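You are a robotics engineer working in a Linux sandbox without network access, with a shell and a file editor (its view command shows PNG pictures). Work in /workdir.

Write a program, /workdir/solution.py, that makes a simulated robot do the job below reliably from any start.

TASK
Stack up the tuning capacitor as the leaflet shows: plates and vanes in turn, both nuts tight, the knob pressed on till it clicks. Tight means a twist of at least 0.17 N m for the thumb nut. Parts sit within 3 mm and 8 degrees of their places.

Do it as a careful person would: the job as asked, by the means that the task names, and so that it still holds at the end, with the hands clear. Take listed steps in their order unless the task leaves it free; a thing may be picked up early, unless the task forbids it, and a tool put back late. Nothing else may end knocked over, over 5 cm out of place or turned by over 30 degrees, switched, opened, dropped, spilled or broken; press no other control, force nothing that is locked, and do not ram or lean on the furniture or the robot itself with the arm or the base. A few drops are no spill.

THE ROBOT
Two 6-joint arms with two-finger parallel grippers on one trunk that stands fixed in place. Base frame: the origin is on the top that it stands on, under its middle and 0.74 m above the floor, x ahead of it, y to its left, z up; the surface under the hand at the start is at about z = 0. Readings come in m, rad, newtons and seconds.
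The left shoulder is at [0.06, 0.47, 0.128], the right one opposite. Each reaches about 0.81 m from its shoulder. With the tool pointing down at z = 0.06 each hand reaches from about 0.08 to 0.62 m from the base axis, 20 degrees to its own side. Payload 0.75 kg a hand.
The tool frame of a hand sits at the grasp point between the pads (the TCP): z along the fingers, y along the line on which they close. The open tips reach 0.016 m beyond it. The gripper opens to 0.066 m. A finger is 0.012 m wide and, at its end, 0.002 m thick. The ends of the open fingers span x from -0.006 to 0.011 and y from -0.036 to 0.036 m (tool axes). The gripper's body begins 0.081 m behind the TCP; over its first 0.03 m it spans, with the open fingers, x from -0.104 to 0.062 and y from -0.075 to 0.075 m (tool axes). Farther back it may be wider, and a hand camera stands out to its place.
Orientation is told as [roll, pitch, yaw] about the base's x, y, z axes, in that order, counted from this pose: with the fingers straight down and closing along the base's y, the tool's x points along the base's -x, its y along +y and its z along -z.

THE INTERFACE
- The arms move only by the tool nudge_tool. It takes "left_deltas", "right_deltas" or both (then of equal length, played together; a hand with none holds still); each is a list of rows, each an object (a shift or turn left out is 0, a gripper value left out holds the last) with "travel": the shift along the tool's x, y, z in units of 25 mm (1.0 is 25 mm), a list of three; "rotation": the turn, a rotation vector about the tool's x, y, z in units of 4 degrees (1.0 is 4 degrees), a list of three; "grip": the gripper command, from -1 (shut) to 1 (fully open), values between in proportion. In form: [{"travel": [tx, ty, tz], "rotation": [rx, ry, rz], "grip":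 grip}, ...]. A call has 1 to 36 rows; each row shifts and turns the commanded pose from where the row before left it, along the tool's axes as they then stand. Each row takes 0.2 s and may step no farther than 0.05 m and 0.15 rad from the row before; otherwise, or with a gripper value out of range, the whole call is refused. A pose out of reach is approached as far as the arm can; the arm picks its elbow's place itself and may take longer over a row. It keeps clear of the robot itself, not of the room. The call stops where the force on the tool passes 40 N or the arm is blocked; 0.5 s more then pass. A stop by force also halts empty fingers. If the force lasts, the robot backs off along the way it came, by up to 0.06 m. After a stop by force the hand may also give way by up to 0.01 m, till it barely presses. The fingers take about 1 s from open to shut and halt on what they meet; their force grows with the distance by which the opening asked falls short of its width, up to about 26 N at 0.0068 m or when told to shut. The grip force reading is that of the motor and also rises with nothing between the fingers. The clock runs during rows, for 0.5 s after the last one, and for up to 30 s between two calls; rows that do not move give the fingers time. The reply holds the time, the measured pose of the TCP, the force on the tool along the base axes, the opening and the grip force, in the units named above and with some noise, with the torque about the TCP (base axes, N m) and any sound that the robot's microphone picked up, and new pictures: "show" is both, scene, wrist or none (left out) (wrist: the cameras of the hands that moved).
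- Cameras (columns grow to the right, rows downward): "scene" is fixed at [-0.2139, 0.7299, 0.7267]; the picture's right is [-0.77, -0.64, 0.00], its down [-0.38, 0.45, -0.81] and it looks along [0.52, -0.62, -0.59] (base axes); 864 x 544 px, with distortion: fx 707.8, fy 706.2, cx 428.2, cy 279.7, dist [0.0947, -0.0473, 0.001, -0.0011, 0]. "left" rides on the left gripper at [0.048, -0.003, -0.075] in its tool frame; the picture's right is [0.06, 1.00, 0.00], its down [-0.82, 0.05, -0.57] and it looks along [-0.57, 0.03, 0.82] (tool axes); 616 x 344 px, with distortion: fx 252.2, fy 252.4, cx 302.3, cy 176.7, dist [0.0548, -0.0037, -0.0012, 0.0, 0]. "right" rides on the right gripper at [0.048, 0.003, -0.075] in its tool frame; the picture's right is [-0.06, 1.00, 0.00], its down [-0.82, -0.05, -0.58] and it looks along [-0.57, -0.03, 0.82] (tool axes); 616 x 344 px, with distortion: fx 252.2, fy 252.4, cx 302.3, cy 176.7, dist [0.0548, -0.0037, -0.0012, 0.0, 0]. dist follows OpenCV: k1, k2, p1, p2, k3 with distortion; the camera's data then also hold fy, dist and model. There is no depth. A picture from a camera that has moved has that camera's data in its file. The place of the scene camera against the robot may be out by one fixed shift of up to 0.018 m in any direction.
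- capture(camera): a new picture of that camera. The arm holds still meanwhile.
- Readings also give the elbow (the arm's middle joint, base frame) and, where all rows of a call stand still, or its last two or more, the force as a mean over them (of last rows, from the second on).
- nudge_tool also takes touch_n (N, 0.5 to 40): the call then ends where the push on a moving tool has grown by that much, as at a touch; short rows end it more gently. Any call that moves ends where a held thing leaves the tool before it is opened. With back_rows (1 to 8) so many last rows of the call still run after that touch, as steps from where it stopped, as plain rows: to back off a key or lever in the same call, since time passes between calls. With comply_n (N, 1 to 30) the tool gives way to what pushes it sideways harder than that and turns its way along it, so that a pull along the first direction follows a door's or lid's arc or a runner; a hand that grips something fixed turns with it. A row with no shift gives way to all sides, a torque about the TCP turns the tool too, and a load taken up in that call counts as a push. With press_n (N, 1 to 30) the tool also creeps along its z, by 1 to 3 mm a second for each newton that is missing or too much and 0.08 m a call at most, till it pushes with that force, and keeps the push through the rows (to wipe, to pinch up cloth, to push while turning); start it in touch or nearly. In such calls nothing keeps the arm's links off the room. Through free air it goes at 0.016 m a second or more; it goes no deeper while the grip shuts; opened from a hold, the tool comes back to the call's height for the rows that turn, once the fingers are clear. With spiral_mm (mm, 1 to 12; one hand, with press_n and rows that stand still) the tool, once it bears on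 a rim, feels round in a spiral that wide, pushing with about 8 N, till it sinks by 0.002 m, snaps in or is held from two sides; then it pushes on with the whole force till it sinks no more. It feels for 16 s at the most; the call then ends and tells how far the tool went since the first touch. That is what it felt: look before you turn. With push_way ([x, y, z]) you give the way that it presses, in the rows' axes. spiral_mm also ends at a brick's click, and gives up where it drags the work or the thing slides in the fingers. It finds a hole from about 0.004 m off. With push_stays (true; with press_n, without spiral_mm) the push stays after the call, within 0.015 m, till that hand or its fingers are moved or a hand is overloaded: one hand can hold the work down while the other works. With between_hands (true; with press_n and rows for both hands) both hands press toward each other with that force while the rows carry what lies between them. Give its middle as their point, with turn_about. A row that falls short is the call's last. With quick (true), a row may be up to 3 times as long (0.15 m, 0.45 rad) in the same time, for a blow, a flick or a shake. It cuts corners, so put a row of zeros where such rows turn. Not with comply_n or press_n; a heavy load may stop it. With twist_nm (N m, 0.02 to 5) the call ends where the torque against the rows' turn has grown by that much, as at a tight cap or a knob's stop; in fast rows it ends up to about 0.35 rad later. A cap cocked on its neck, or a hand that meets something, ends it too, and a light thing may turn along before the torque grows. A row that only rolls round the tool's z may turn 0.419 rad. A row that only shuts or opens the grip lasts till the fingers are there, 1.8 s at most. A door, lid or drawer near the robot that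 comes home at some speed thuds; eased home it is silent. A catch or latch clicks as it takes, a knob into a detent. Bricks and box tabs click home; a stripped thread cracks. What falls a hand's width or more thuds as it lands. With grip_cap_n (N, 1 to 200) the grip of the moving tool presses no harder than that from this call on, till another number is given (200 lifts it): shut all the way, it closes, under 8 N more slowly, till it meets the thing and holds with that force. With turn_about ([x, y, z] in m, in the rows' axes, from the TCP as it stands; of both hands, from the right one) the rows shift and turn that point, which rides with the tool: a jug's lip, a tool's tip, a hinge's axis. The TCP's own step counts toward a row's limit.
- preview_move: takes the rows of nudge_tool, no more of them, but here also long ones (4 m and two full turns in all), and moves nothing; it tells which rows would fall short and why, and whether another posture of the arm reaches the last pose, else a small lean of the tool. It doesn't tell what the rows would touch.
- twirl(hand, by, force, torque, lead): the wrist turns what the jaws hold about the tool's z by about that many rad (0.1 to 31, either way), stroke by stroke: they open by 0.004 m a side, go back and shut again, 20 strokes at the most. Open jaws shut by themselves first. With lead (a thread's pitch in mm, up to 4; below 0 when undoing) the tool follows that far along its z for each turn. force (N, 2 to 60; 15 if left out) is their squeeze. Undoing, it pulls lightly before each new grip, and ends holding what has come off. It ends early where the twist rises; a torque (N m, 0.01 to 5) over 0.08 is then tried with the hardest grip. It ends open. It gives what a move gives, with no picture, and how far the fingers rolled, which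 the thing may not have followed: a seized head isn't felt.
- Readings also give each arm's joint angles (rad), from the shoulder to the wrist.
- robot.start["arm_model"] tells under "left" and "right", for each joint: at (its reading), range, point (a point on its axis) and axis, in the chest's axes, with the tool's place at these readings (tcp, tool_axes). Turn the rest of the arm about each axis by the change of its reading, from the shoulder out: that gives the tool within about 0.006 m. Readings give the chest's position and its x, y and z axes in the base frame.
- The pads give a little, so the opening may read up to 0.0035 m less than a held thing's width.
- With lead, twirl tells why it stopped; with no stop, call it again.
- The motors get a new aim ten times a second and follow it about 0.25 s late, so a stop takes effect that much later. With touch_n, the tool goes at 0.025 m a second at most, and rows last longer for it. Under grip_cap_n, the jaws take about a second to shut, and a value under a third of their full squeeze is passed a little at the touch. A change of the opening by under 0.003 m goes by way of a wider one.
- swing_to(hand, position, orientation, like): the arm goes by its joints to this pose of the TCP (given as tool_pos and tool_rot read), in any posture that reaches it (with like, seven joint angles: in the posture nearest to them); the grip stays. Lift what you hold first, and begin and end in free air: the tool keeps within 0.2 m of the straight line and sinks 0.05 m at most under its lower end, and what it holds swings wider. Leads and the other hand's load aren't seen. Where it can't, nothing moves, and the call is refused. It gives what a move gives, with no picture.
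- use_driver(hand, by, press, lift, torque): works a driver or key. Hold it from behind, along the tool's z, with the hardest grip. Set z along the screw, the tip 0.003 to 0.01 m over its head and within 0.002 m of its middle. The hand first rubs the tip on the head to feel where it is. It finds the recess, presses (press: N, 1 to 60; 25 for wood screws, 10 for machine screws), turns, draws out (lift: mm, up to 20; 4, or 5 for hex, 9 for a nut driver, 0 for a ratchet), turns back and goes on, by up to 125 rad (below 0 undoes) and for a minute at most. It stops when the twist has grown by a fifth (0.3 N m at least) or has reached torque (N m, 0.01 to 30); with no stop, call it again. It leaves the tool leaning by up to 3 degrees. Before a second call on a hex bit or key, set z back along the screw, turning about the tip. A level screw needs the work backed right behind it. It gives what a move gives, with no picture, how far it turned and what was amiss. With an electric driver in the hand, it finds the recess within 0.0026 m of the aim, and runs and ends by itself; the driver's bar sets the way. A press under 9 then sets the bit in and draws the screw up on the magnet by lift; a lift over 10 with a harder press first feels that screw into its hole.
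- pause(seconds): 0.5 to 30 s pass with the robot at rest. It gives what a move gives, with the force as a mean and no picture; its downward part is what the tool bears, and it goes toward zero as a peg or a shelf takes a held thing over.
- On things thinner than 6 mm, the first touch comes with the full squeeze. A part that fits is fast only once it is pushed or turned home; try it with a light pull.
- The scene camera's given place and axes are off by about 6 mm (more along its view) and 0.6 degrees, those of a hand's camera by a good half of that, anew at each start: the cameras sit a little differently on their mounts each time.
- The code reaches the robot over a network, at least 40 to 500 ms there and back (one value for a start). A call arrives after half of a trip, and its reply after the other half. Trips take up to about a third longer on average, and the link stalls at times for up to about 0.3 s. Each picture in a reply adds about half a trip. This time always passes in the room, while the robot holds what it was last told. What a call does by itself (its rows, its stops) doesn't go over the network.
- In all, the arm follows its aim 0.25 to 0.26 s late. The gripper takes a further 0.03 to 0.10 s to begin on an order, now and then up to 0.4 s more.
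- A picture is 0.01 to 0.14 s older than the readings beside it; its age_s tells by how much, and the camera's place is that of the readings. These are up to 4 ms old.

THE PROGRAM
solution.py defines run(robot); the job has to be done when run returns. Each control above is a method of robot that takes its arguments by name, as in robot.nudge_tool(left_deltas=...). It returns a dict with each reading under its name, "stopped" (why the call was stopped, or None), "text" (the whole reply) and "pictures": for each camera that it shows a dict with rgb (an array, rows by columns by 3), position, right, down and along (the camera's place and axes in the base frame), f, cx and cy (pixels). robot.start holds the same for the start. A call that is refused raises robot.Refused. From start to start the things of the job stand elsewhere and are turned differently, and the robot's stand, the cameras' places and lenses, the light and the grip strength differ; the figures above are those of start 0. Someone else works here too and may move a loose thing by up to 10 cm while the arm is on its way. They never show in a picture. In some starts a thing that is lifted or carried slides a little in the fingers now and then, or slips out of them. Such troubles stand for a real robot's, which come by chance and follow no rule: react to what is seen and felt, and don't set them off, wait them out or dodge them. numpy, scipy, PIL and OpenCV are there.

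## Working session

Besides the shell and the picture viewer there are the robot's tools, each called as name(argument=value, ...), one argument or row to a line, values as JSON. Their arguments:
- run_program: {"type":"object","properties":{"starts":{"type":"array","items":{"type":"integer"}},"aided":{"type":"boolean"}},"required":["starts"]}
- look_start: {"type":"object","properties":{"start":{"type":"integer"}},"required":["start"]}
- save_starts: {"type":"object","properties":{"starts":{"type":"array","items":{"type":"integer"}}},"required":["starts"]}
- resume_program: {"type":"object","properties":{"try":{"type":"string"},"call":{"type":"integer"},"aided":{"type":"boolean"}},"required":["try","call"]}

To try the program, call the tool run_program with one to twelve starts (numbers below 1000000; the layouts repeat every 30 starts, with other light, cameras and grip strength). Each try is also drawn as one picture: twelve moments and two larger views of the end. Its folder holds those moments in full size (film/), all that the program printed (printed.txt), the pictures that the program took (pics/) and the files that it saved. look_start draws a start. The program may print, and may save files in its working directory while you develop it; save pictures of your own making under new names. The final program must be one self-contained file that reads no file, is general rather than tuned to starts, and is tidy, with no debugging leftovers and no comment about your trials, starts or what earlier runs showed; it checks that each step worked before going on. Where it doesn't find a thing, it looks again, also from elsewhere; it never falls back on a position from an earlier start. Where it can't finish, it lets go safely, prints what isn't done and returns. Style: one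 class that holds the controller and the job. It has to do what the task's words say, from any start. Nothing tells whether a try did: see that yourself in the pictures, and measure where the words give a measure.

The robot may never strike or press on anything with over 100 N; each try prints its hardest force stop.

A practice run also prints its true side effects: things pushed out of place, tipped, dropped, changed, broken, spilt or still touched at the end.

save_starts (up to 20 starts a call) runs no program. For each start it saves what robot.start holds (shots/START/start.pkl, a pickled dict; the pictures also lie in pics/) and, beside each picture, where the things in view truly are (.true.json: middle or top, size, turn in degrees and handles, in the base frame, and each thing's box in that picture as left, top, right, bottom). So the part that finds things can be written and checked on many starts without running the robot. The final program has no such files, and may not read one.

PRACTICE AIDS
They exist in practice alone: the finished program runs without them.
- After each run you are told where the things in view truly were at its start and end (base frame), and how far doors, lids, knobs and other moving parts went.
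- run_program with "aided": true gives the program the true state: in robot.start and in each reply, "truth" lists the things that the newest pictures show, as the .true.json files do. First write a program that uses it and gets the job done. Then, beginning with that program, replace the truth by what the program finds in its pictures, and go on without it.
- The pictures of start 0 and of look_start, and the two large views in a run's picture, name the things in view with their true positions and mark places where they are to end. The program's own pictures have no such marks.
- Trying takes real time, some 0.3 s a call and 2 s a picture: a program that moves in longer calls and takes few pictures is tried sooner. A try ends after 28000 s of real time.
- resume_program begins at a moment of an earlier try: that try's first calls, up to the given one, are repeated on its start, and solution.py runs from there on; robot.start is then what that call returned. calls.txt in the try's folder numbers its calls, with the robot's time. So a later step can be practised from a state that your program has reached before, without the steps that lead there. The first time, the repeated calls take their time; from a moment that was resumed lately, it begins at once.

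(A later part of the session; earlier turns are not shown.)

```bash
cd /workdir; cat src/a_geom.py src/d_arm.py src/e_parts.py src/m_motion.py
```

```text
"""Stacks up the tuning capacitor: plates and vanes in turn, end plate, collar, two thumb nuts, knob."""
import itertools
from types import SimpleNamespace as Record

import cv2
import numpy as np
from scipy.optimize import least_squares
from scipy.spatial.transform import Rotation

MM = 1e-3
DEG = np.pi / 180
UP = np.array([0.0, 0.0, 1.0])
DOWN = np.diag([-1.0, 1.0, -1.0])
Unfinished, Dropped = RuntimeError, InterruptedError


# ---------------------------------------------------------------- poses (4 x 4 matrices)

def pose(rot=None, pos=(0, 0, 0)):
    out = np.eye(4)
    out[:3, 3] = pos
    if rot is not None:
        out[:3, :3] = rot
    return out


def shift(x=0.0, y=0.0, z=0.0):
    return pose(None, (x, y, z))


def inv(T):
    return pose(T[:3, :3].T, -T[:3, :3].T @ T[:3, 3])


def apply(T, points):
    return np.asarray(points, float) @ T[:3, :3].T + T[:3, 3]


def turn(vector):
    return cv2.Rodrigues(np.asarray(vector, float))[0]


def turn_of(rot):
    return Rotation.from_matrix(rot[:3, :3]).as_rotvec()


def rot_y(angle):
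    c, s = np.cos(angle), np.sin(angle)
    return np.array([[c, 0, s], [0, 1, 0], [-s, 0, c]])


def rot_z(angle):
    c, s = np.cos(angle), np.sin(angle)
    return np.array([[c, -s, 0], [s, c, 0], [0, 0, 1]])


def twist(v):
    return pose(turn(v[3:]), v[:3])


def twist_of(T):
    return np.r_[T[:3, 3], turn_of(T)]


def flat(x, y, yaw, z=0.0):
    return pose(rot_z(yaw), (x, y, z))


def yaw_of(T):
    return np.arctan2(T[1, 0] - T[0, 1], T[0, 0] + T[1, 1])


def tilt_of(T):
    return np.arccos(np.clip(T[2, 2], -1, 1))


def wrap(angle):
    return (angle + np.pi) % (2 * np.pi) - np.pi


def norm(v):
    return float(np.linalg.norm(v))


def unit(v):
    return np.asarray(v, float) / max(norm(v), 1e-12)


def align(a, b):
    """The smallest rotation that takes direction a to direction b."""
    axis = np.cross(a, b)
    return turn(unit(axis) * np.arctan2(norm(axis), np.dot(a, b)))


def between(a, b, share):
    return a @ twist(share * twist_of(inv(a) @ b))


def likeness(a, b):
    """Near 1 for two poses of a hand that would take hold in the same way, near 0 for unlike ones."""
    step = twist_of(inv(a) @ b)
    return np.exp(-(norm(step[:3]) / 0.015) ** 2 - (norm(step[3:]) / 0.45) ** 2)


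def turned_about(T, point, rot):
    """The pose T, turned by rot (in its own axes) about a point of its own."""
    return T @ pose(rot, point - rot @ point)


# ---------------------------------------------------------------- kinematics

UPPER_ARM, FOREARM, HAND = np.array([0.05955, 0.0, 0.3]), 0.3, 0.19975
LOWEST = np.array([-2.9, -0.75, 0.5, -2.0, 0.3, -2.93])
HIGHEST = np.array([2.9, 1.2, 2.95, 2.0, 2.15, 2.93])
DROOP = np.array([13.3, 2.7, 2.6, 16.0, 12.0, 0.0]) * 1e-3
LAG = np.array([4.7, 10.5, 7.5, 1.6, 2.2, 6.7]) * 1e-3


def forward(shoulder, q):
    upper = rot_z(q[0]) @ rot_y(q[1])
    fore = upper @ rot_y(q[2])
    tool = fore @ rot_z(q[3]) @ rot_y(q[4]) @ rot_z(q[5])
    return pose(tool, shoulder + upper @ UPPER_ARM + fore[:, 2] * FOREARM + tool[:, 2] * HAND)


def inverse(shoulder, T):
    """The joint angles, elbow up, that put the tool at T; None if it is out of reach."""
    wrist = T[:3, 3] - HAND * T[:3, 2] - shoulder
    length, bend = norm(UPPER_ARM), np.arctan2(UPPER_ARM[0], UPPER_ARM[2])
    cosine = (wrist @ wrist - length ** 2 - FOREARM ** 2) / (2 * length * FOREARM)
    if abs(cosine) > 1:
        return None
    elbow = np.arccos(cosine)
    waist = np.arctan2(wrist[1], wrist[0])
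    lift = (np.arctan2(np.hypot(wrist[0], wrist[1]), wrist[2])
            - np.arctan2(FOREARM * np.sin(elbow), length + FOREARM * cosine) - bend)
    w = (rot_z(waist) @ rot_y(lift + elbow + bend)).T @ T[:3, :3]
    return np.array([waist, lift, elbow + bend, np.arctan2(w[1, 2], w[0, 2]),
                     np.arccos(np.clip(w[2, 2], -1, 1)), np.arctan2(w[2, 1], -w[2, 0])])


def weight_torques(q):
    """What the arm's own weight loads each joint with, roughly, in N m."""
    upper = rot_y(q[1])
    fore = upper @ rot_y(q[2])
    hand = fore @ rot_z(q[3]) @ rot_y(q[4])
    elbow, tip = upper @ UPPER_ARM, 0.08 * hand[:, 2]
    beyond = 0.5 * 0.15 * fore[0, 2] + 0.3 * fore[0, 2] + tip[0]
    lever = np.array([-tip[1], tip[0], 0])
    return 9.81 * np.array([0, 1.98 * elbow[0] + beyond, beyond, lever @ fore[:, 2], lever @ hand[:, 1], 0])


def force_torques(q, force):
    """What each joint has to exert for the tool to push with this force."""
    here = forward(np.zeros(3), q)[:3, 3]
    return np.array([forward(np.zeros(3), q + step)[:3, 3] - here for step in np.eye(6) * 1e-4]) @ force / 1e-4


def stand(errors):
    return pose(turn((errors[18], errors[19], 0)), (0, 0, errors[20]))


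def true_tool(arm, q, errors=None):
    """Where the tool truly is at the readings q; errors: joint offsets, sag, the camera's seat, the trunk's stand."""
    errors = arm.errors if errors is None else errors
    return stand(errors) @ forward(arm.shoulder, q + errors[:6] + errors[6:12] * weight_torques(q))


def camera_seat(arm, errors=None):
    errors = arm.errors if errors is None else errors
    return twist(errors[12:18]) @ arm.seat


def readings_for(arm, T):
    """The joint readings at which the tool truly is at T; None if it cannot get there."""
    true = inverse(arm.shoulder, inv(stand(arm.errors)) @ T)
    if true is None:
        return None
    q = true - arm.errors[:6]
    q = q - arm.errors[6:12] * weight_torques(q)
    return q if np.all(q > LOWEST) and np.all(q < HIGHEST) else None


def read_pose(reply, hand):
    return pose(Rotation.from_euler('xyz', reply[hand + '_tool_rot']).as_matrix() @ DOWN, reply[hand + '_tool_pos'])


def rows_between(poses):
    """The rows of nudge_tool that lead through these poses."""
    steps = [twist_of(inv(a) @ b) for a, b in zip(poses, poses[1:])]
    return [{'travel': (step[:3] / 0.025).tolist(), 'rotation': (step[3:] / (4 * DEG)).tolist()} for step in steps]


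def joint_steps(shoulder, a, b, stride, sweep):
    """Joint angles evenly spaced from a to b, so that the tool steps at most stride (m) and sweep (rad)."""
    probes = [forward(shoulder, q) for q in np.linspace(a, b, 9)]
    steps = np.array([twist_of(inv(one) @ other) for one, other in zip(probes, probes[1:])])
    need = 8 * max(np.linalg.norm(steps[:, :3], axis=1).max() / stride, np.linalg.norm(steps[:, 3:], axis=1).max() / sweep)
    return list(np.linspace(a, b, int(np.ceil(need + 1e-9)) + 1)[1:])


# ---------------------------------------------------------------- the parts, their grips and their seats

TIP = 17.3 * MM
POST_TOP, SHAFT_TOP, SQUARE_TOP, DECK, PITCH = 91.8 * MM, 102 * MM, 71 * MM, 22.8 * MM, 12 * MM


def grip_at(x, y, heading, width, tips, touch, cost=0.0, on_part=False):
    """A grip from above (mm): the tool's x along heading, the tips at one height and the contact at another."""
    return Record(T=pose(rot_z(heading + np.pi) @ DOWN, (x * MM, y * MM, tips * MM + TIP)), width=width * MM,
                  contact=TIP - (touch - tips) * MM, cost=cost, on_part=on_part)


def kind_of(name, shape, colour, grips, holes=((0, 0),), **traits):
    """A kind of part: how it looks, how it is gripped, where its holes are and how it wants handling."""
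    points = shape.edges[:, :3] * MM
    middle = (points.min(0) + points.max(0)) / 2
    usual = dict(round=False, least_score=0.45, most_lean=13 * DEG, aim_within=0.002, press=0.001,
                 plunge=0.017, started=0.004)
    return Record(name=name, shape=shape, colour=colour, points=points, middle=middle, grips=grips,
                  radius=np.linalg.norm(points - middle, axis=1).max(),
                  holes=np.array([(x, y, 0) for x, y in holes]) * MM, **{**usual, **traits})


def round_kind(name, shape, colour, width, tips, touch, **traits):
    grips = [grip_at(0, 0, a, width, tips, touch) for a in np.arange(16) * np.pi / 8]
    return kind_of(name, shape, colour, grips, round=True, aim_within=0.0012, **traits)


def strip_grips(y, width, touch, places):
    """Grips across a plate; those from which the camera sees both holes cost least."""
    return [grip_at(side * x, y, heading, width, 0, touch, 0.3 * rank + 0.8 * (side * np.cos(heading) < 0))
            for rank, x in enumerate(places) for side in (-1, 1) for heading in (0, np.pi)]


POSTS = ((-POST_X, 0), (POST_X, 0))
PITCHES = np.r_[0, np.outer((8, 18, 30, 42, 54, 66, 80, 95, 115, 130, 142, 154, 170), (-1, 1)).ravel()] * DEG
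WHITE, STEEL = ((0.2, 1.2), (0.12, 0.3), (-0.24, -0.04)), ((-0.45, 1.2), (0.13, 0.29), (-0.28, -0.06))
BRASS, BLACK = ((-0.5, 1.2), (0.15, 0.62), (0.22, 1.4)), ((-2.2, -0.45), (0.1, 0.36), (-0.24, 0.0))
RED, MIRRORING = ((-1.3, 0.3), (0.6, 1.6), (-0.25, 0.25)), ((-0.65, 1.2), (0.14, 0.28), (-0.28, 0.01))
BASE = kind_of('base', base_shape(), WHITE, [])
BOSS_GRIPS = [grip_at(side * POST_X, 0, a, 16, 5.5, 9, 2.5, True) for side in (-1, 1) for a in np.arange(8) * np.pi / 4]
BLADE_GRIPS = [grip_at(14 * np.cos(a), 14 * np.sin(a), a + side * np.pi / 2, 51.9, 3.5, 9.3, abs(a) / 2)
               for a in np.arange(-60, 61, 15) * DEG for side in (-1, 1)]
PLATE = kind_of('plate', plate_shape(), STEEL, strip_grips(-0.45, 44.3, 3.7, (36, 27, 45)) + BOSS_GRIPS, POSTS,
                shallowest=0.0028, press=0.003)
END_PLATE = kind_of('end plate', end_plate_shape(), WHITE, strip_grips(-13, 54, 4, (26, 36, 14, 45)), POSTS,
                    shallowest=0.005, plunge=0.027, started=0.0135)
VANE = kind_of('vane', vane_shape(), BRASS, BLADE_GRIPS, shallowest=0.008)
COLLAR = round_kind('collar', round_shape(8.65, 0.5, 10, 3.27), RED, 17.7, 2, 6, shallowest=0.007)
NUT = round_kind('thumb nut', nut_shape(), MIRRORING, 24.8, 3, 8, shallowest=0.009, most_lean=5 * DEG, plunge=0.014, started=0.003)
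KNOB = round_kind('knob', round_shape(18.6, 0.5, 20, 0), BLACK, 37.4, 6, 13, shallowest=0.014, most_lean=6 * DEG, started=0.002)


def new_part(kind, T, score=0.0, spread=None):
    return Record(kind=kind, T=T, score=score, spread=spread, view=None, tried=[], failures=0)


def lowest_point(part):
    return apply(part.T, part.kind.points)[:, 2].min() - (0.003 if part.kind is NUT else 0.0032 if part.kind is PLATE else 0)


def fingertips(width):
    return np.array([(x, side * width / 2, TIP) for x in (-0.0025, 0.008) for side in (-1, 1)])


def assembly_steps():
    """What goes on, in the leaflet's order: the kind, its seat in the base's frame, and the top of its pins."""
    posts, shaft = (0, POST_Y * MM), (0, SHAFT_Y * MM)
    steps = []
    for level in range(4):
        steps.append(Record(kind=PLATE, seat=shift(*posts, DECK + level * PITCH), mouth=POST_TOP))
        steps.append(Record(kind=VANE, seat=shift(*shaft, DECK + level * PITCH), mouth=SHAFT_TOP))
    top = DECK + 4 * PITCH
    steps.append(Record(kind=END_PLATE, seat=shift(*posts, top), mouth=SHAFT_TOP))
    steps.append(Record(kind=COLLAR, seat=shift(*shaft, top + 8 * MM), mouth=SHAFT_TOP))
    for side in (-1, 1):
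        steps.append(Record(kind=NUT, seat=shift(side * POST_X * MM, POST_Y * MM, top + 8 * MM), mouth=POST_TOP))
    steps.append(Record(kind=KNOB, seat=shift(*shaft, top + 18 * MM), mouth=SHAFT_TOP))
    return steps


def stacked_shape(steps):
    """The base, hidden in part by what has been put on it."""
    def grown(inside, x, y):
        return lambda u, v: inside(u - x, v - y) + 0.6

    shape = base_shape()
    for step in steps:
        x, y, z = step.seat[:3, 3] / MM
        shape.slabs += [(z0 + z, z1 + z, grown(inside, x, y)) for z0, z1, inside in step.kind.shape.slabs]
        shape.rods += [(u + x, v + y, r + 0.6, z0 + z, z1 + z, 0) for u, v, r, z0, z1, _ in step.kind.shape.rods]
    return shape


def pin_points():
    """Points along the axes of the posts and the shaft, in the base's frame."""
    pins = ((-POST_X, POST_Y, POST_TOP), (POST_X, POST_Y, POST_TOP), (0, SHAFT_Y, SHAFT_TOP))
    return np.vstack([np.linspace((x * MM, y * MM, DECK), (x * MM, y * MM, top - 2 * MM), 16) for x, y, top in pins])


PINS = pin_points()


# ---------------------------------------------------------------- the robot's own bulk

def hand_gap(T, width, points):
    """How near the fingers and the body of a hand at T come to these points."""
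    x, y, z = (apply(inv(T), points) / MM).T
    y = np.abs(y) - width / 2 / MM
    levels = (-81, -52, -38, 17.3)
    finger = np.maximum.reduce([np.interp(z, levels, (-22, -28, -22.5, -2.5)) - x,
                                x - np.interp(z, levels, (22, 26, 29, 8)),
                                y - np.interp(z, levels, (29, 29, 27, 2)), -y, z - 17.3])
    rail = np.maximum.reduce([np.abs(x) - 26, np.abs(y + width / 2 / MM) - 75, z + 78])
    camera = np.sqrt((x - 50) ** 2 + (y + width / 2 / MM) ** 2 + (z + 80) ** 2) - 14
    return np.minimum.reduce([finger, rail, camera]).min() * MM


def hand_spheres(width):
    """Centres and radii in the tool frame; the first eight are the fingers."""
    w = width / 2 / MM
    fingers = [(x, side * (w + y), z, r) for side in (-1, 1)
               for x, y, z, r in ((3, 1, 12, 7), (3, 7, -12, 16), (-9, 14, -48, 21), (11, 14, -43, 20))]
    body = [(0, -52, -94, 30), (0, 0, -94, 30), (0, 52, -94, 30), (50, 0, -80, 14), (-83, 0, -122, 32),
            (0, 0, -135, 34), (0, 0, -170, 36), (0, 0, -200, 38)]
    return np.array(fingers + body) * MM


def link_spheres(arm, q):
    """Centres and radii of the forearm, the elbow and the upper arm's corner, in the base frame."""
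    q = q + arm.errors[:6]
    upper = rot_z(q[0]) @ rot_y(q[1])
    elbow, along = arm.shoulder + upper @ UPPER_ARM, (upper @ rot_y(q[2]))[:, 2]
    return np.array([(*(elbow + s * along), 0.04) for s in (0, 0.08, 0.16, 0.24)]
                    + [(*(arm.shoulder + 0.3 * upper[:, 2]), 0.05)])


def outside(*depths):
    """Distance from a body, given the distances beyond each of its bounding faces."""
    depths = np.array(depths)
    return np.linalg.norm(np.maximum(depths, 0), axis=0) + np.minimum(depths.max(0), 0)


def beyond_column(points, centre, radius, height):
    return outside(np.hypot(*(points[:, :2] - centre[:2]).T) - radius, points[:, 2] - height)


def beyond_rod(points, a, b, radius):
    share = np.clip((points - a) @ (b - a) / ((b - a) @ (b - a)), 0, 1)
    return np.linalg.norm(points - a - share[:, None] * (b - a), axis=1) - radius


LEAFLET_HALF, LEAFLET_DEPTH, LEAFLET_HEIGHT = 0.21, 0.0965, 0.265


def beyond_leaflet(points, T):
    depth, side, z = np.abs(apply(inv(T), points)).T
    face = (depth * LEAFLET_HEIGHT + (z - LEAFLET_HEIGHT) * LEAFLET_DEPTH) / np.hypot(LEAFLET_HEIGHT, LEAFLET_DEPTH)
    return outside(side - LEAFLET_HALF, face, z - LEAFLET_HEIGHT)


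def beyond_base(points, T):
    local = apply(inv(T), points)
    x, y, z = local.T
    return np.minimum.reduce([outside(np.abs(x) - 0.079, np.abs(y) - 0.061, z - DECK),
                              outside(np.abs(x) - 0.061, np.abs(y + 0.007) - 0.046, z - 0.093),
                              beyond_column(local, (0, SHAFT_Y * MM), 0.019, 0.112)])


def overlap(a, b):
    """Whether two parts would lie in the same place."""
    apart = norm((apply(a.T, a.kind.middle) - apply(b.T, b.kind.middle))[:2])
    return apart < max(np.ptp(part.kind.points[:, :2], axis=0).min() for part in (a, b)) / 2 + 0.004


# ---------------------------------------------------------------- the controller and the job

OPEN = 0.066


class CapacitorJob:
    def __init__(self, robot):
        self.robot = robot
        self.arms = [self.new_arm('left', (-1, 1, 1, -1, 1, -1)), self.new_arm('right', (1, 1, 1, 1, 1, 1))]
        self.reply, self.sounds = None, ''
        self.note(robot.start)
        self.sightings, self.marks = [], []
        self.base, self.base_fresh = None, False
        self.leaflet = None
        self.back_wall, self.side_wall, self.table_edge = 0.68, -0.6, 0.6
        self.mat = np.zeros(GRID.shape[:2], bool)
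        self.parts, self.lost, self.stack = [], [], []
        self.log = []  #dbg

    def new_arm(self, hand, signs):
        start = self.robot.start
        shoulder = np.add(start['chest position'], start['arm_model'][hand]['point'][1])
        seat = inv(read_pose(start, hand)) @ view_of(start['pictures'][hand]).T
        q = inverse(shoulder, read_pose(start, hand))
        return Record(hand=hand, shoulder=shoulder, signs=np.array(signs), side=np.sign(shoulder[1]), seat=seat,
                      errors=np.zeros(21), q=q, aim=q, aim_known=False, width=0.0, load=None)

    # ------------------------------------------------------------ moving

    def note(self, reply):
        self.reply = reply
        self.sounds += str(reply.get('heard') or '')
        for arm in self.arms:
            angles = np.delete(reply[arm.hand + '_joint angles'], 2) * arm.signs
            finer = inverse(arm.shoulder, read_pose(reply, arm.hand))
            arm.q = finer if finer is not None and np.abs(finer - angles).max() < 0.02 else angles
            arm.width = reply[arm.hand + '_grip_width']
        if reply['stopped']: self.say('STOPPED', reply['stopped'])  #dbg
        return reply

    def swing(self, arm, q):
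        """Swings to the joint angles q, which also makes the commanded pose known again."""
        aim = q - DROOP * weight_torques(q)
        T = forward(arm.shoulder, aim)
        try:
            self.note(self.robot.swing_to(hand=arm.hand, position=T[:3, 3].tolist(),
                                          orientation=Rotation.from_matrix(T[:3, :3] @ DOWN).as_euler('xyz').tolist(),
                                          like=np.insert(aim * arm.signs, 2, 0).tolist()))
        except self.robot.Refused:
            self.say('SWING REFUSED')  #dbg
            return
        arm.aim_known = not self.reply['stopped']
        arm.aim = aim if arm.aim_known else arm.q

    def play(self, arm, rows, aim, grip, **options):
        """Runs rows that bring the motors' aim to these joint angles; tells whether the arm went unhindered."""
        if grip is not None:
            rows[0] = {**rows[0], 'grip': float(np.clip(2 * grip / OPEN - 1, -1, 1))}
        for first in range(0, len(rows), 36):
            chosen = options if first + 36 >= len(rows) else {k: v for k, v in options.items() if k != 'show'}
            self.note(self.robot.nudge_tool(**{arm.hand + '_deltas': rows[first:first + 36]}, **chosen))
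            if self.reply['stopped']:
                arm.aim, arm.aim_known = arm.q, False
                if arm.load is not None and 'left the tool' in self.reply['stopped']:
                    self.give_up_load(arm)
                return False
        arm.aim, arm.aim_known = (arm.q, False) if 'press_n' in options else (aim, arm.aim_known)
        return True

    def send(self, arm, aims, stride=0.04, still=1, grip=None, **options):
        """Leads the motors' aim through these joint angles."""
        path = [arm.aim]
        for aim in aims:
            path += joint_steps(arm.shoulder, path[-1], aim, stride, min(0.135, 5 * stride))
        path += path[-1:] * still
        return self.play(arm, rows_between([forward(arm.shoulder, q) for q in path]), path[-1], grip, **options)

    def roll(self, arm, to, grip=None, step=0.4, **options):
        """Sets the grip, if given, and then rolls the hand about its fingers to this angle of the last joint."""
        count = int(abs(to - arm.aim[5]) / step) + 1
        rows = [{'travel': [0, 0, 0]}] * (grip is not None) + [{'rotation': [0, 0, float(to - arm.aim[5]) / count / (4 * DEG)]}] * count
        return self.play(arm, rows, np.r_[arm.aim[:5], to], grip, **options)

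    def move(self, arm, readings, **options):
        """Goes through these joint readings, aiming beyond each for the joints' sag and friction."""
        aims, before = [], arm.q
        for q in readings:
            aims.append(q - DROOP * weight_torques(q) + LAG * np.clip((q - before) / 0.002, -1, 1))
            before = q
        return self.send(arm, aims, **options)

    def slide(self, arm, start, end, step=0.01, **options):
        """Moves the tool along the straight line between two poses, as far as that is in reach."""
        count = int(np.ceil(norm(end[:3, 3] - start[:3, 3]) / step + 1e-9))
        readings = [readings_for(arm, between(start, end, share)) for share in np.arange(1, count + 1) / count]
        return self.move(arm, [q for q in readings if q is not None] or [arm.q], **options)

    def retreat(self, arm, end, **options):
        return self.slide(arm, true_tool(arm, arm.q), end, **options)

    def settle(self, arm, q, points, tolerance):
        """Comes down onto the readings q again and again till the tool's points lie within tolerance in x and y."""
        wanted = apply(true_tool(arm, q), points)
        aim = q - DROOP * weight_torques(q) + LAG
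        for attempt in range(12):
            back = aim - LAG - (0.012, 0.025, 0.02, 0.025, 0.025, 0.025)
            if not self.send(arm, [back, back, aim], stride=0.012):
                return False
            miss = apply(true_tool(arm, arm.q), points) - wanted
            if np.linalg.norm(miss[:, :2], axis=1).max() < tolerance * (1 + 0.08 * attempt) and abs(miss[0, 2]) < 0.004:
                break
            aim = aim + (q - arm.q) / (attempt + 1.3)
        self.say('settle', attempt + 1, miss.ravel() * 1e3)  #dbg
        return True

    def can_follow(self, arm, readings):
        """Whether the controller, which keeps clear of the robot's own body, would go through these readings."""
        rows = rows_between([forward(arm.shoulder, q) for q in (arm.aim, *readings)])
        return 'fall short' not in self.robot.preview_move(**{arm.hand + '_deltas': rows})['text']

    def set_grip(self, arm, width):
        return self.send(arm, [], still=2, grip=width)

    # ------------------------------------------------------------ keeping clear

    def beyond_room(self, points, with_base=True):
        """How far each point is from the walls, the leaflet, the mast and the capacitor."""
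        gaps = [self.back_wall - points[:, 0], points[:, 1] - self.side_wall,
                beyond_column(points, (0, 0), 0.03, 2.0), beyond_column(points, (0, 0), 0.056, 0.075)]
        if self.leaflet is not None:
            gaps.append(beyond_leaflet(points, self.leaflet))
        if with_base and self.base is not None:
            gaps.append(beyond_base(points, self.base))
        return np.min(gaps, 0)

    def clearance(self, arm, q, width=OPEN, load=None, with_base=True):
        """The least gap between the arm, with what it carries, and what it must not touch."""
        T = true_tool(arm, q)
        hand = hand_spheres(width)
        if load is not None:
            carried = apply(load.T, load.kind.points[::12])
            hand = np.vstack([hand, np.c_[carried, np.full(len(carried), 0.003)]])
        centres, radii = apply(T, hand[:, :3]), hand[:, 3]
        links = link_spheres(arm, q)
        own = np.minimum.reduce([beyond_column(centres, arm.shoulder, 0.102, 0.077),
                                 beyond_column(centres, arm.shoulder, 0.06, 0.15),
                                 beyond_rod(centres, arm.shoulder, links[-1, :3], 0.02)])
        return min((np.minimum(self.beyond_room(centres, with_base), own) - radii).min(),
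                   (self.beyond_room(links[:, :3]) - links[:, 3]).min(),
                   (centres[8:16, 2] - radii[8:16]).min() - 0.02)

    def route(self, arm, goal, wary):
        """Joint readings to pass through on the way to goal: the first of several ways that is clear enough."""
        def raised(q):
            T = true_tool(arm, q)
            rise = max(0.0, 0.165 - T[2, 3])
            above = readings_for(arm, shift(z=rise) @ T)
            return q - (0, rise / max(0.4, norm(T[:3, 3] - arm.shoulder)), 0, 0, 0, 0) if above is None else above

        def drawn_in(q, roll):
            return np.array([q[0], -0.1, 1.7, 0, 1.54, roll])

        def margin(q):
            height = true_tool(arm, q)[2, 3] - (0.05 if arm.load is None else 0.07)
            return min(self.clearance(arm, q, max(arm.width, 0.03), arm.load), height)

        a, b = arm.q, goal
        inner = [drawn_in(a, a[5]), drawn_in(b, b[5])]
        ways = [[], [raised(a), raised(b)], [raised(a), inner[0], raised(b)], [raised(a), inner[1], raised(b)],
                inner, [raised(a), *inner, raised(b)], [raised(a), inner[0], drawn_in(b, a[5]), inner[1], raised(b)]]
        ways = ways[5:] if wary else ways
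        enough = min(0.025, margin(a), margin(b)) - 0.003
        margins = []
        for way in ways:
            stops = [a, *way, b]
            margins.append(min((margin(q) for one, other in zip(stops, stops[1:])
                                for q in joint_steps(arm.shoulder, one, other, 0.025, 0.2)), default=enough))
            if margins[-1] >= enough:
                break
        if max(margins) < enough: self.say('TIGHT ROUTE', enough, margins)  #dbg
        return [*ways[int(np.argmax(margins))], b]

    def travel(self, arm, goal, **options):
        """Goes to the readings goal; if it meets something on the way, it tries once more, drawn in and high up."""
        for wary in (False, True):
            if not arm.aim_known:
                self.swing(arm, arm.q)
            if self.move(arm, self.route(arm, goal, wary), **options):
                return True
        return False

    def rise(self, arm, height, **options):
        """Draws the hand straight up till its fingertips are at this height."""
        T = true_tool(arm, arm.q)
        if not arm.aim_known:
            self.swing(arm, arm.q)
        return self.slide(arm, T, shift(z=max(0.005, height + TIP - T[2, 3])) @ T, **options)

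    def park(self, arm):
        home = np.array([-0.2 * arm.side, -0.3, 1.7, 0, 1.74, np.clip(arm.q[5], -1, 1)])
        if np.abs(arm.q - home).max() > 0.08:
            self.travel(arm, home, still=0)

    def make_way(self, arm):
        for other in self.arms:
            if other is not arm:
                self.park(other)
```

```bash
cd /workdir; cat src/o_hand.py src/s_job.py
```

```text
    # ------------------------------------------------------------ picking up

    def mounting(self, arm, step, held, width):
        """The best turn of a part that sits at held in the hand for going on at step; None if there is none."""
        kind, best = step.kind, None
        for angle in np.arange(12) * np.pi / 6 if kind.round else (0,):
            seated = self.base @ step.seat @ pose(rot_z(angle)) @ inv(held)
            lean = np.arccos(np.clip(-seated[2, 2], -1, 1))
            tips = apply(inv(self.base @ step.seat) @ seated, fingertips(width))
            off_axis = norm(held[:2, 3] + held[:2, 2] * kind.middle[2])
            if (lean > kind.most_lean or tips[:, 2].min() < -0.007 or tips[:, 2].mean() > kind.shallowest
                    or ((kind is NUT or kind is KNOB) and off_axis > 0.004)):
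                return None
            poses = [shift(z=z) @ seated for z in np.linspace(0, step.mouth + 0.012 - step.seat[2, 3], 4)]
            readings = [readings_for(arm, T) for T in poses]
            if any(q is None for q in readings) or (kind is NUT and self.astride(arm, step, 0.012) is None):
                continue
            pins = apply(self.base, PINS)
            gap = min(hand_gap(T, width + extra, pins) for T in poses for extra in (0, 0.008))
            room = min(self.clearance(arm, q, width + 0.01, with_base=False) for q in readings[::3])
            if gap > 0.001 and room > 0.005:
                q = readings[-1]
                cost = 300 * max(0, 0.005 - gap) + 0.1 * abs(q[5]) + 3 * max(0, 0.75 - q[2]) + 3 * max(0, abs(q[5]) - 2.7)
                if best is None or cost < best.cost:
                    best = Record(cost=cost, angle=angle)
        return best

    def grasp_options(self, part):
        """All grips of a part, each with the leans that the hand may take, cheapest first."""
        kind, options, lowest = part.kind, [], lowest_point(part)
        for grip in kind.grips:
            upright = part.T @ grip.T
            contact = np.array([0.003 * (not kind.round), 0, grip.contact])
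            slope = -np.arcsin(np.clip(upright[2, 1], -1, 1))
            for level, pitch in itertools.product((0, 0.5, 1) if abs(slope) > 0.06 else (0,), PITCHES):
                T = turned_about(upright, contact, turn((-level * slope, 0, 0)) @ rot_y(pitch))
                lean = np.arccos(np.clip(-T[2, 2], -1, 1))
                if lean < 1.1:
                    opening = min(OPEN, grip.width + (0.014 if kind.round else 0.012))
                    sunk = max(0.0, lowest - apply(T, fingertips(opening))[:, 2].min())
                    cost = 3 * abs(pitch) + 2 * abs(level * slope) + 1.5 * lean + 250 * sunk + grip.cost
                    cost += sum(2.5 * likeness(T, failed.T) + 2 * (failed.width == grip.width) * (kind is PLATE)
                                for failed in part.tried)
                    options.append(Record(T=T, grip=grip, width=grip.width, opening=opening, cost=cost))
        return sorted(options, key=lambda option: option.cost)

    def plan_grasp(self, part, step, arms):
        """The best grasp of a part; with a step, one that lets the part go on there directly is preferred."""
        others = [apply(p.T, p.kind.points[::3]) for p in self.parts
                  if p is not part and norm(p.T[:3, 3] - part.T[:3, 3]) < 0.2]
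        others = np.vstack([apply(self.base, PINS), apply(self.base, BASE.points), *others])
        best = None
        for option in self.grasp_options(part):
            if best is not None and option.cost > best.total:
                break
            for arm in arms:
                ends = [readings_for(arm, option.T @ shift(z=z)) for z in (0.004, -0.035)]
                if any(q is None for q in ends):
                    continue
                room = min(self.clearance(arm, q, option.opening, with_base=False) for q in ends)
                gap = min(hand_gap(option.T @ shift(z=z), option.opening, others) for z in (0, -0.02))
                if room < 0.002:
                    continue
                q = ends[1]
                total = (option.cost + 60 * max(0, 0.02 - room) + 300 * max(0, 0.008 - room) + 400 * max(0, 0.004 - gap) + 0.1 * abs(q[5])
                         + 3 * max(0, 0.75 - q[2]) + 0.15 * norm(q - arm.q) + self.landing_cost(part, option))
                if step is not None and (best is None or total < best.total):
                    mounting = self.mounting(arm, step, inv(option.T) @ part.T, option.width)
                    total += 4 if mounting is None else mounting.cost
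                if best is None or total < best.total:
                    best = Record(**vars(option), arm=arm, total=total)
        if best: self.say('grasp', best.arm.hand, [g is best.grip for g in part.kind.grips].index(True), round(best.cost, 2), round(best.total, 2), np.arccos(-best.T[2, 2]) / DEG)  #dbg
        return best

    def landing_cost(self, part, option):
        """Grows with the share of the fingertips that would come down on something that lies on the mat."""
        tips = apply(option.T, np.vstack([fingertips(option.opening + extra) for extra in (-0.004, 0.004, 0.01)]))
        if part.view is None or option.grip.on_part or lowest_point(part) > 0.005:
            return 0.0
        risk = np.interp(tips[:, 2], (0.006, 0.008, 0.011, 0.016), (5, 3, 1.5 * (part.kind is PLATE), 0))
        return np.mean((mat_at(part.view, tips * (1, 1, 0)) < 0) * risk)

    def approach(self, plan):
        """The pose, backed off along the fingers, from which the hand goes in."""
        for back in (0.075, 0.055):
            q = readings_for(plan.arm, plan.T @ shift(z=-back))
            if q is not None and self.clearance(plan.arm, q, plan.opening) > 0.005:
                return plan.T @ shift(z=-back)
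        return plan.T @ shift(z=-0.035)

    def pick(self, part, step=None):
        """Looks at a part from close by and picks it up; gives the arm that holds it, or None."""
        plan = self.plan_grasp(part, step, self.arms)
        for look in range(4):
            if plan is None:
                self.lose(part)
                return None
            before = plan
            self.make_way(plan.arm)
            view = self.look(plan.arm, readings_for(plan.arm, self.approach(plan)), grip=OPEN)
            if not self.sight_part(view, part):
                self.lose(part)
                return None
            plan = self.plan_grasp(part, step, self.arms if look < 2 else [plan.arm])
            if plan is not None and plan.arm is before.arm and norm(turn_of(inv(before.T) @ plan.T)) < 0.3:
                if self.grasp(part, plan):
                    return plan.arm
                break
        part.failures += 1
        return None

    def grasp(self, part, plan):
        """Goes in from the approach, shuts the fingers and lifts; tells whether the part came along."""
        arm, kind = plan.arm, part.kind
        held = inv(plan.T) @ part.T
        part.tried.append(plan)
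        if not self.can_follow(arm, [readings_for(arm, plan.T @ shift(z=z)) for z in (-0.035, 0.004)]):
            self.say('cannot follow')  #dbg
            return False
        self.slide(arm, true_tool(arm, arm.q), plan.T @ shift(z=-0.03), grip=plan.opening, still=2, show='wrist')
        before = apply(part.T, kind.middle)
        if not self.sight_part(self.wrist_view(arm, self.reply), part) and not kind.round:
            self.retreat(arm, self.approach(plan))
            self.lose(part)
            return False
        moved = apply(part.T, kind.middle) - before
        goal = shift(*moved) @ plan.T
        above = goal @ shift(z=-0.022)
        q = readings_for(arm, above)
        if norm(moved) > 0.008 or q is None or not self.settle(arm, q, np.array([(0, 0, TIP)]), kind.aim_within):
            self.retreat(arm, self.approach(plan))
            return False
        softness = min(1.0, (norm(goal[:2, 3] - arm.shoulder[:2]) / 0.45) ** 2)
        if not self.descend(arm, above, goal @ shift(z=kind.press * softness), 0.0012 + 0.004 * softness):
            self.swing(arm, arm.q)
        short = (inv(true_tool(arm, arm.q)) @ goal)[2, 3]
        self.say('at grasp', moved * 1e3, twist_of(inv(goal) @ true_tool(arm, arm.q)) * 1e3, self.reply[arm.hand + '_force'])  #dbg
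        if short < TIP - plan.grip.contact + 0.0005:
            self.set_grip(arm, 0)
        self.say('shut', arm.width, plan.width)  #dbg
        if abs(arm.width - plan.width + 0.0008) < (0.003 if kind.round else 0.005):
            arm.load = Record(kind=kind, part=part, T=held, width=arm.width)
            self.parts = [other for other in self.parts if other is not part]
        else:
            self.set_grip(arm, plan.opening)
        self.retreat(arm, self.approach(plan), show='none' if arm.load is None else 'wrist', still=2)
        return arm.load is not None and self.check_load(arm, 0.004) is not None

    def descend(self, arm, start, end, step):
        """Goes on from a settled pose along a line, keeping the aim's offset so that no joint stirs needlessly."""
        count = int(np.ceil(norm(end[:3, 3] - start[:3, 3]) / step + 1e-9))
        first = readings_for(arm, start)
        readings = [readings_for(arm, between(start, end, share)) for share in np.arange(1, count + 1) / count]
        aims = [arm.aim + q - first - 2 * LAG * np.clip((first - q) / 0.006, 0, 1) for q in readings if q is not None]
        return self.send(arm, aims)

    def check_load(self, arm, doubt):
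        """Measures the carried part anew and gives the view; if it cannot be made out, it is put down."""
        view = self.wrist_view(arm, self.reply) if arm.hand in (self.reply.get('pictures') or ()) else self.look(arm)
        if arm.width < arm.load.width - 0.014 or arm.width < 0.008:
            self.give_up_load(arm)
        if self.inspect_load(view, doubt) or self.inspect_load(view, 0.01):
            return view
        self.rise(arm, 0.13 if beyond_base(true_tool(arm, arm.q)[None, :3, 3], self.base) < 0.05 else 0)
        self.put_down(arm)
        return None

    def give_up_load(self, arm):
        """Takes note that the carried part has left the hand, and breaks off what was being done with it."""
        load, arm.load = arm.load, None
        self.lose(new_part(load.kind, shift(*true_tool(arm, arm.q)[:2, 3])))
        self.set_grip(arm, load.width + 0.012)
        self.rise(arm, SHAFT_TOP + 0.028)
        raise Dropped(f'the {load.kind.name} left the {arm.hand} hand')

    def lose(self, part):
        self.say('LOST', part.kind.name, part.T[:3, 3])  #dbg
        self.parts = [other for other in self.parts if other is not part]
        self.lost.append(part)

    # ------------------------------------------------------------ putting down

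    def free_spots(self, arm, radius, keep_off, taker):
        """Places on the bare mat with room for a thing of this radius, the handiest for arm and taker first."""
        room = cv2.distanceTransform(self.mat.astype(np.uint8), cv2.DIST_L2, 3)[::5, ::5].ravel() * CELL
        spots = GRID[::5, ::5].reshape(-1, 3)
        for part in self.parts:
            room = np.minimum(room, np.linalg.norm(spots - apply(part.T, part.kind.middle), axis=1) - part.kind.radius)
        for centre in (self.base[:3, 3], *keep_off):
            room = np.minimum(room, np.linalg.norm(spots - centre, axis=1) - 0.11)
        cost = (np.linalg.norm(spots - true_tool(arm, arm.q)[:3, 3] * (1, 1, 0), axis=1)
                + sum(weight * np.maximum(0, np.abs(np.hypot(*(spots - one.shoulder)[:, :2].T) - 0.38) - 0.13)
                      for one, weight in ((arm, 3), (taker, 8)))
                + 15 * np.maximum(0, radius + 0.022 - room) + 3 * np.maximum(0, 0.09 - self.beyond_room(spots + 0.05 * UP)))
        return spots[np.argsort(cost)[:150]]

    def plan_put_down(self, arm, keep_off, taker):
        """The tool's pose that sets the carried part on the mat as level as the hand's bulk allows."""
        load = arm.load
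        level = inv(load.T)[:3, :3]
        lean = turn_of(align(level[:, 2], -UP))
        for most in (0.85, 0.7, 0.55, 0.3, 0.0):
            rot = turn(unit(lean) * max(0.0, norm(lean) - most)) @ level
            lowest = min(lowest_point(Record(kind=load.kind, T=pose(rot) @ load.T)), (fingertips(load.width) @ rot[2]).min())
            middle = rot @ apply(load.T, load.kind.middle) * (1, 1, 0)
            for spot in self.free_spots(arm, load.kind.radius, keep_off, taker)[::3 if most else 1]:
                found = []
                for heading in np.arange(12) * np.pi / 6:
                    T = flat(*spot[:2], heading) @ pose(rot, -middle - lowest * UP)
                    ends = [readings_for(arm, shift(z=z) @ T) for z in (-0.003, 0.05)]
                    if all(q is not None and self.clearance(arm, q) > 0.004 for q in ends):
                        found.append((norm(ends[1] - arm.q), T))
                if found:
                    return min(found, key=lambda item: item[0])[1]
        return None

    def put_down(self, arm, keep_off=(), taker=None):
        """Sets the carried part flat on a free piece of the mat, to be gripped anew from there."""
        load, T = arm.load, self.plan_put_down(arm, keep_off, taker or arm)
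        self.say('put down', load.kind.name, T is not None and T[:3, 3])  #dbg
        if T is None:
            raise Unfinished(f'there is no place to put the {load.kind.name} down')
        if self.travel(arm, readings_for(arm, shift(z=0.05) @ T), still=0):
            self.slide(arm, shift(z=0.05) @ T, shift(z=-0.002) @ T, step=0.007)
        T = true_tool(arm, arm.q)
        arm.load = None
        self.set_grip(arm, load.width + 0.014)
        self.slide(arm, T, shift(z=0.06) @ T, still=0)
        rests = T @ load.T
        self.parts.append(new_part(load.kind, flat(*rests[:2, 3], yaw_of(rests))))
        self.parts[-1].failures = load.part.failures + 0.3

    # ------------------------------------------------------------ the job

    def get_bearings(self):
        """Finds the base, learns from it how both arms truly stand, and then finds the loose parts."""
        for turned in (0.0, 0.4, -0.4):
            self.robot.tag = 'survey'  #dbg
            views = self.survey(turned)
            self.robot.tag = 'calib'  #dbg
            self.map_table(views)
            if self.find_base(views) and all(self.calibrate(arm, 4, 0.025) for arm in self.arms[::-1]):
                self.map_table(views)
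                self.find_parts(views, 0.5)
                self.clear_map()
                self.robot.tag = 'shift'  #dbg
                return
        raise Unfinished('the base was not found')

    def find_base_again(self):
        """Measures the base anew: near where it should be, or else wherever it turns up on the table."""
        self.mark_base(self.base)
        arms = sorted(self.arms, key=lambda arm: norm(true_tool(arm, arm.q)[:3, 3] - self.base[:3, 3]))
        for turned in (None, 0.0, 0.4, -0.4):
            if (turned is None or self.find_base(self.survey(turned))) and all(self.calibrate(arm, 3, 0.02) for arm in arms):
                self.base_fresh = True
                return
        raise Unfinished('the base was lost from sight')

    def search(self, kind):
        """Looks for a missing part, first round about where it was last, then all over the table in several ways."""
        missing = self.missing(kind)
        last = [apply(part.T, kind.middle) * (1, 1, 0) for part in self.lost if part.kind is kind][-1:]
        rounds = [lambda: self.look_around(last[0], 0.3, 3)] * len(last)
        rounds += [lambda: self.survey(0.15), lambda: self.survey(-0.35, 0.24), lambda: self.survey(0.6, 0.24)]
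        for index, pictures in enumerate(rounds):
            self.find_parts(pictures(), 0.62 - 0.06 * index)
            if self.missing(kind) < missing:
                return True
        return False

    def choose(self, step):
        """The loose part that is handiest for a step."""
        def cost(part):
            plan = self.plan_grasp(part, step, self.arms)
            return (20 if plan is None else plan.total) + 2 * part.failures - part.score

        if not any(part.kind is step.kind for part in self.parts) and not self.search(step.kind):
            raise Unfinished(f'no {step.kind.name} was found')
        parts = [part for part in self.parts if part.kind is step.kind]
        return parts[0] if len(parts) == 1 else min(parts, key=cost)

    def finish(self, arm, step, held, tight):
        """Sees to it that a part that was let go on its pins is home; tells whether it is, or None if it is not on them."""
        for attempt in range(4):
            seen = self.check_seat(arm, step)
            if seen is None:
                return None
            if seen.home and (tight or step.kind is not NUT) and (self.clicked() or step.kind is not KNOB):
                return True
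            if attempt == 3:
                break
            if step.kind is KNOB:
                self.press_knob(arm, step)
            elif step.kind is NUT:
                self.make_way(arm)
                self.travel(arm, self.astride(arm, step, 0.045) if self.astride(arm, step, 0.045) is not None else arm.q, grip=0.036)
                tight = self.tighten(arm, step, self.base @ step.seat, min(6.3, max(0.0, seen.T[2, 3] / MM + 0.5)))
            else:
                self.reseat(arm, step, held, seen)
        return False

    def put_on(self, step):
        """Fetches a part and puts it in its place; tells whether it is home there."""
        for attempt in range(12):
            self.say('=====', len(self.stack), step.kind.name, attempt)  #dbg
            arm, held, tight = None, None, False
            try:
                arm = self.pick(self.choose(step), step)
                held = arm and arm.load
                seat = arm and self.thread(arm, step)
                if seat is None:
                    continue
                if step.kind is NUT:
                    tight = self.tighten(arm, step, seat)
                else:
                    self.lower(arm, step, seat)
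                    self.release(arm)
            except Dropped:
                if arm is None or norm(self.lost[-1].T[:2, 3] - self.base[:2, 3]) > 0.1:
                    continue
            home = self.finish(arm, step, held, tight)
            if home is None:
                self.lose(new_part(step.kind, shift(*self.base[:2, 3])))
                if self.search(step.kind):
                    continue
                home = self.finish(arm, step, held, tight)
            if home is None:
                break
            return home
        raise Unfinished(f'the {step.kind.name} could not be put on')

    def let_go(self):
        """Sets down what the hands still hold, and takes them clear."""
        for arm in self.arms:
            try:
                if arm.load is not None:
                    self.rise(arm, SHAFT_TOP + 0.028)
                    self.put_down(arm)
            except (Unfinished, Dropped, self.robot.Refused):
                arm.load = None
            self.set_grip(arm, min(OPEN, arm.width + 0.012))
            self.rise(arm, SHAFT_TOP + 0.028)
            self.park(arm)

    def run(self):
        steps, faults = assembly_steps(), []
        try:
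            self.get_bearings()
            self.bring_base_in_reach()
            for step in steps:
                self.robot.tag = f'step{len(self.stack)}'  #dbg
                if not self.put_on(step):
                    faults.append(f'the {step.kind.name} (part {len(self.stack) + 1}) is on, but not surely home')
                self.stack.append(step)
                self.base_fresh = False
                self.stack_truth()  #dbg
        except (Unfinished, self.robot.Refused) as trouble:
            faults.append(f'{trouble}; still to go on: ' + ', '.join(step.kind.name for step in steps[len(self.stack):]))
        self.let_go()
        print('Not done: ' + '; '.join(faults) if faults else 'The capacitor is stacked, both nuts are tight and the knob has clicked.')
```

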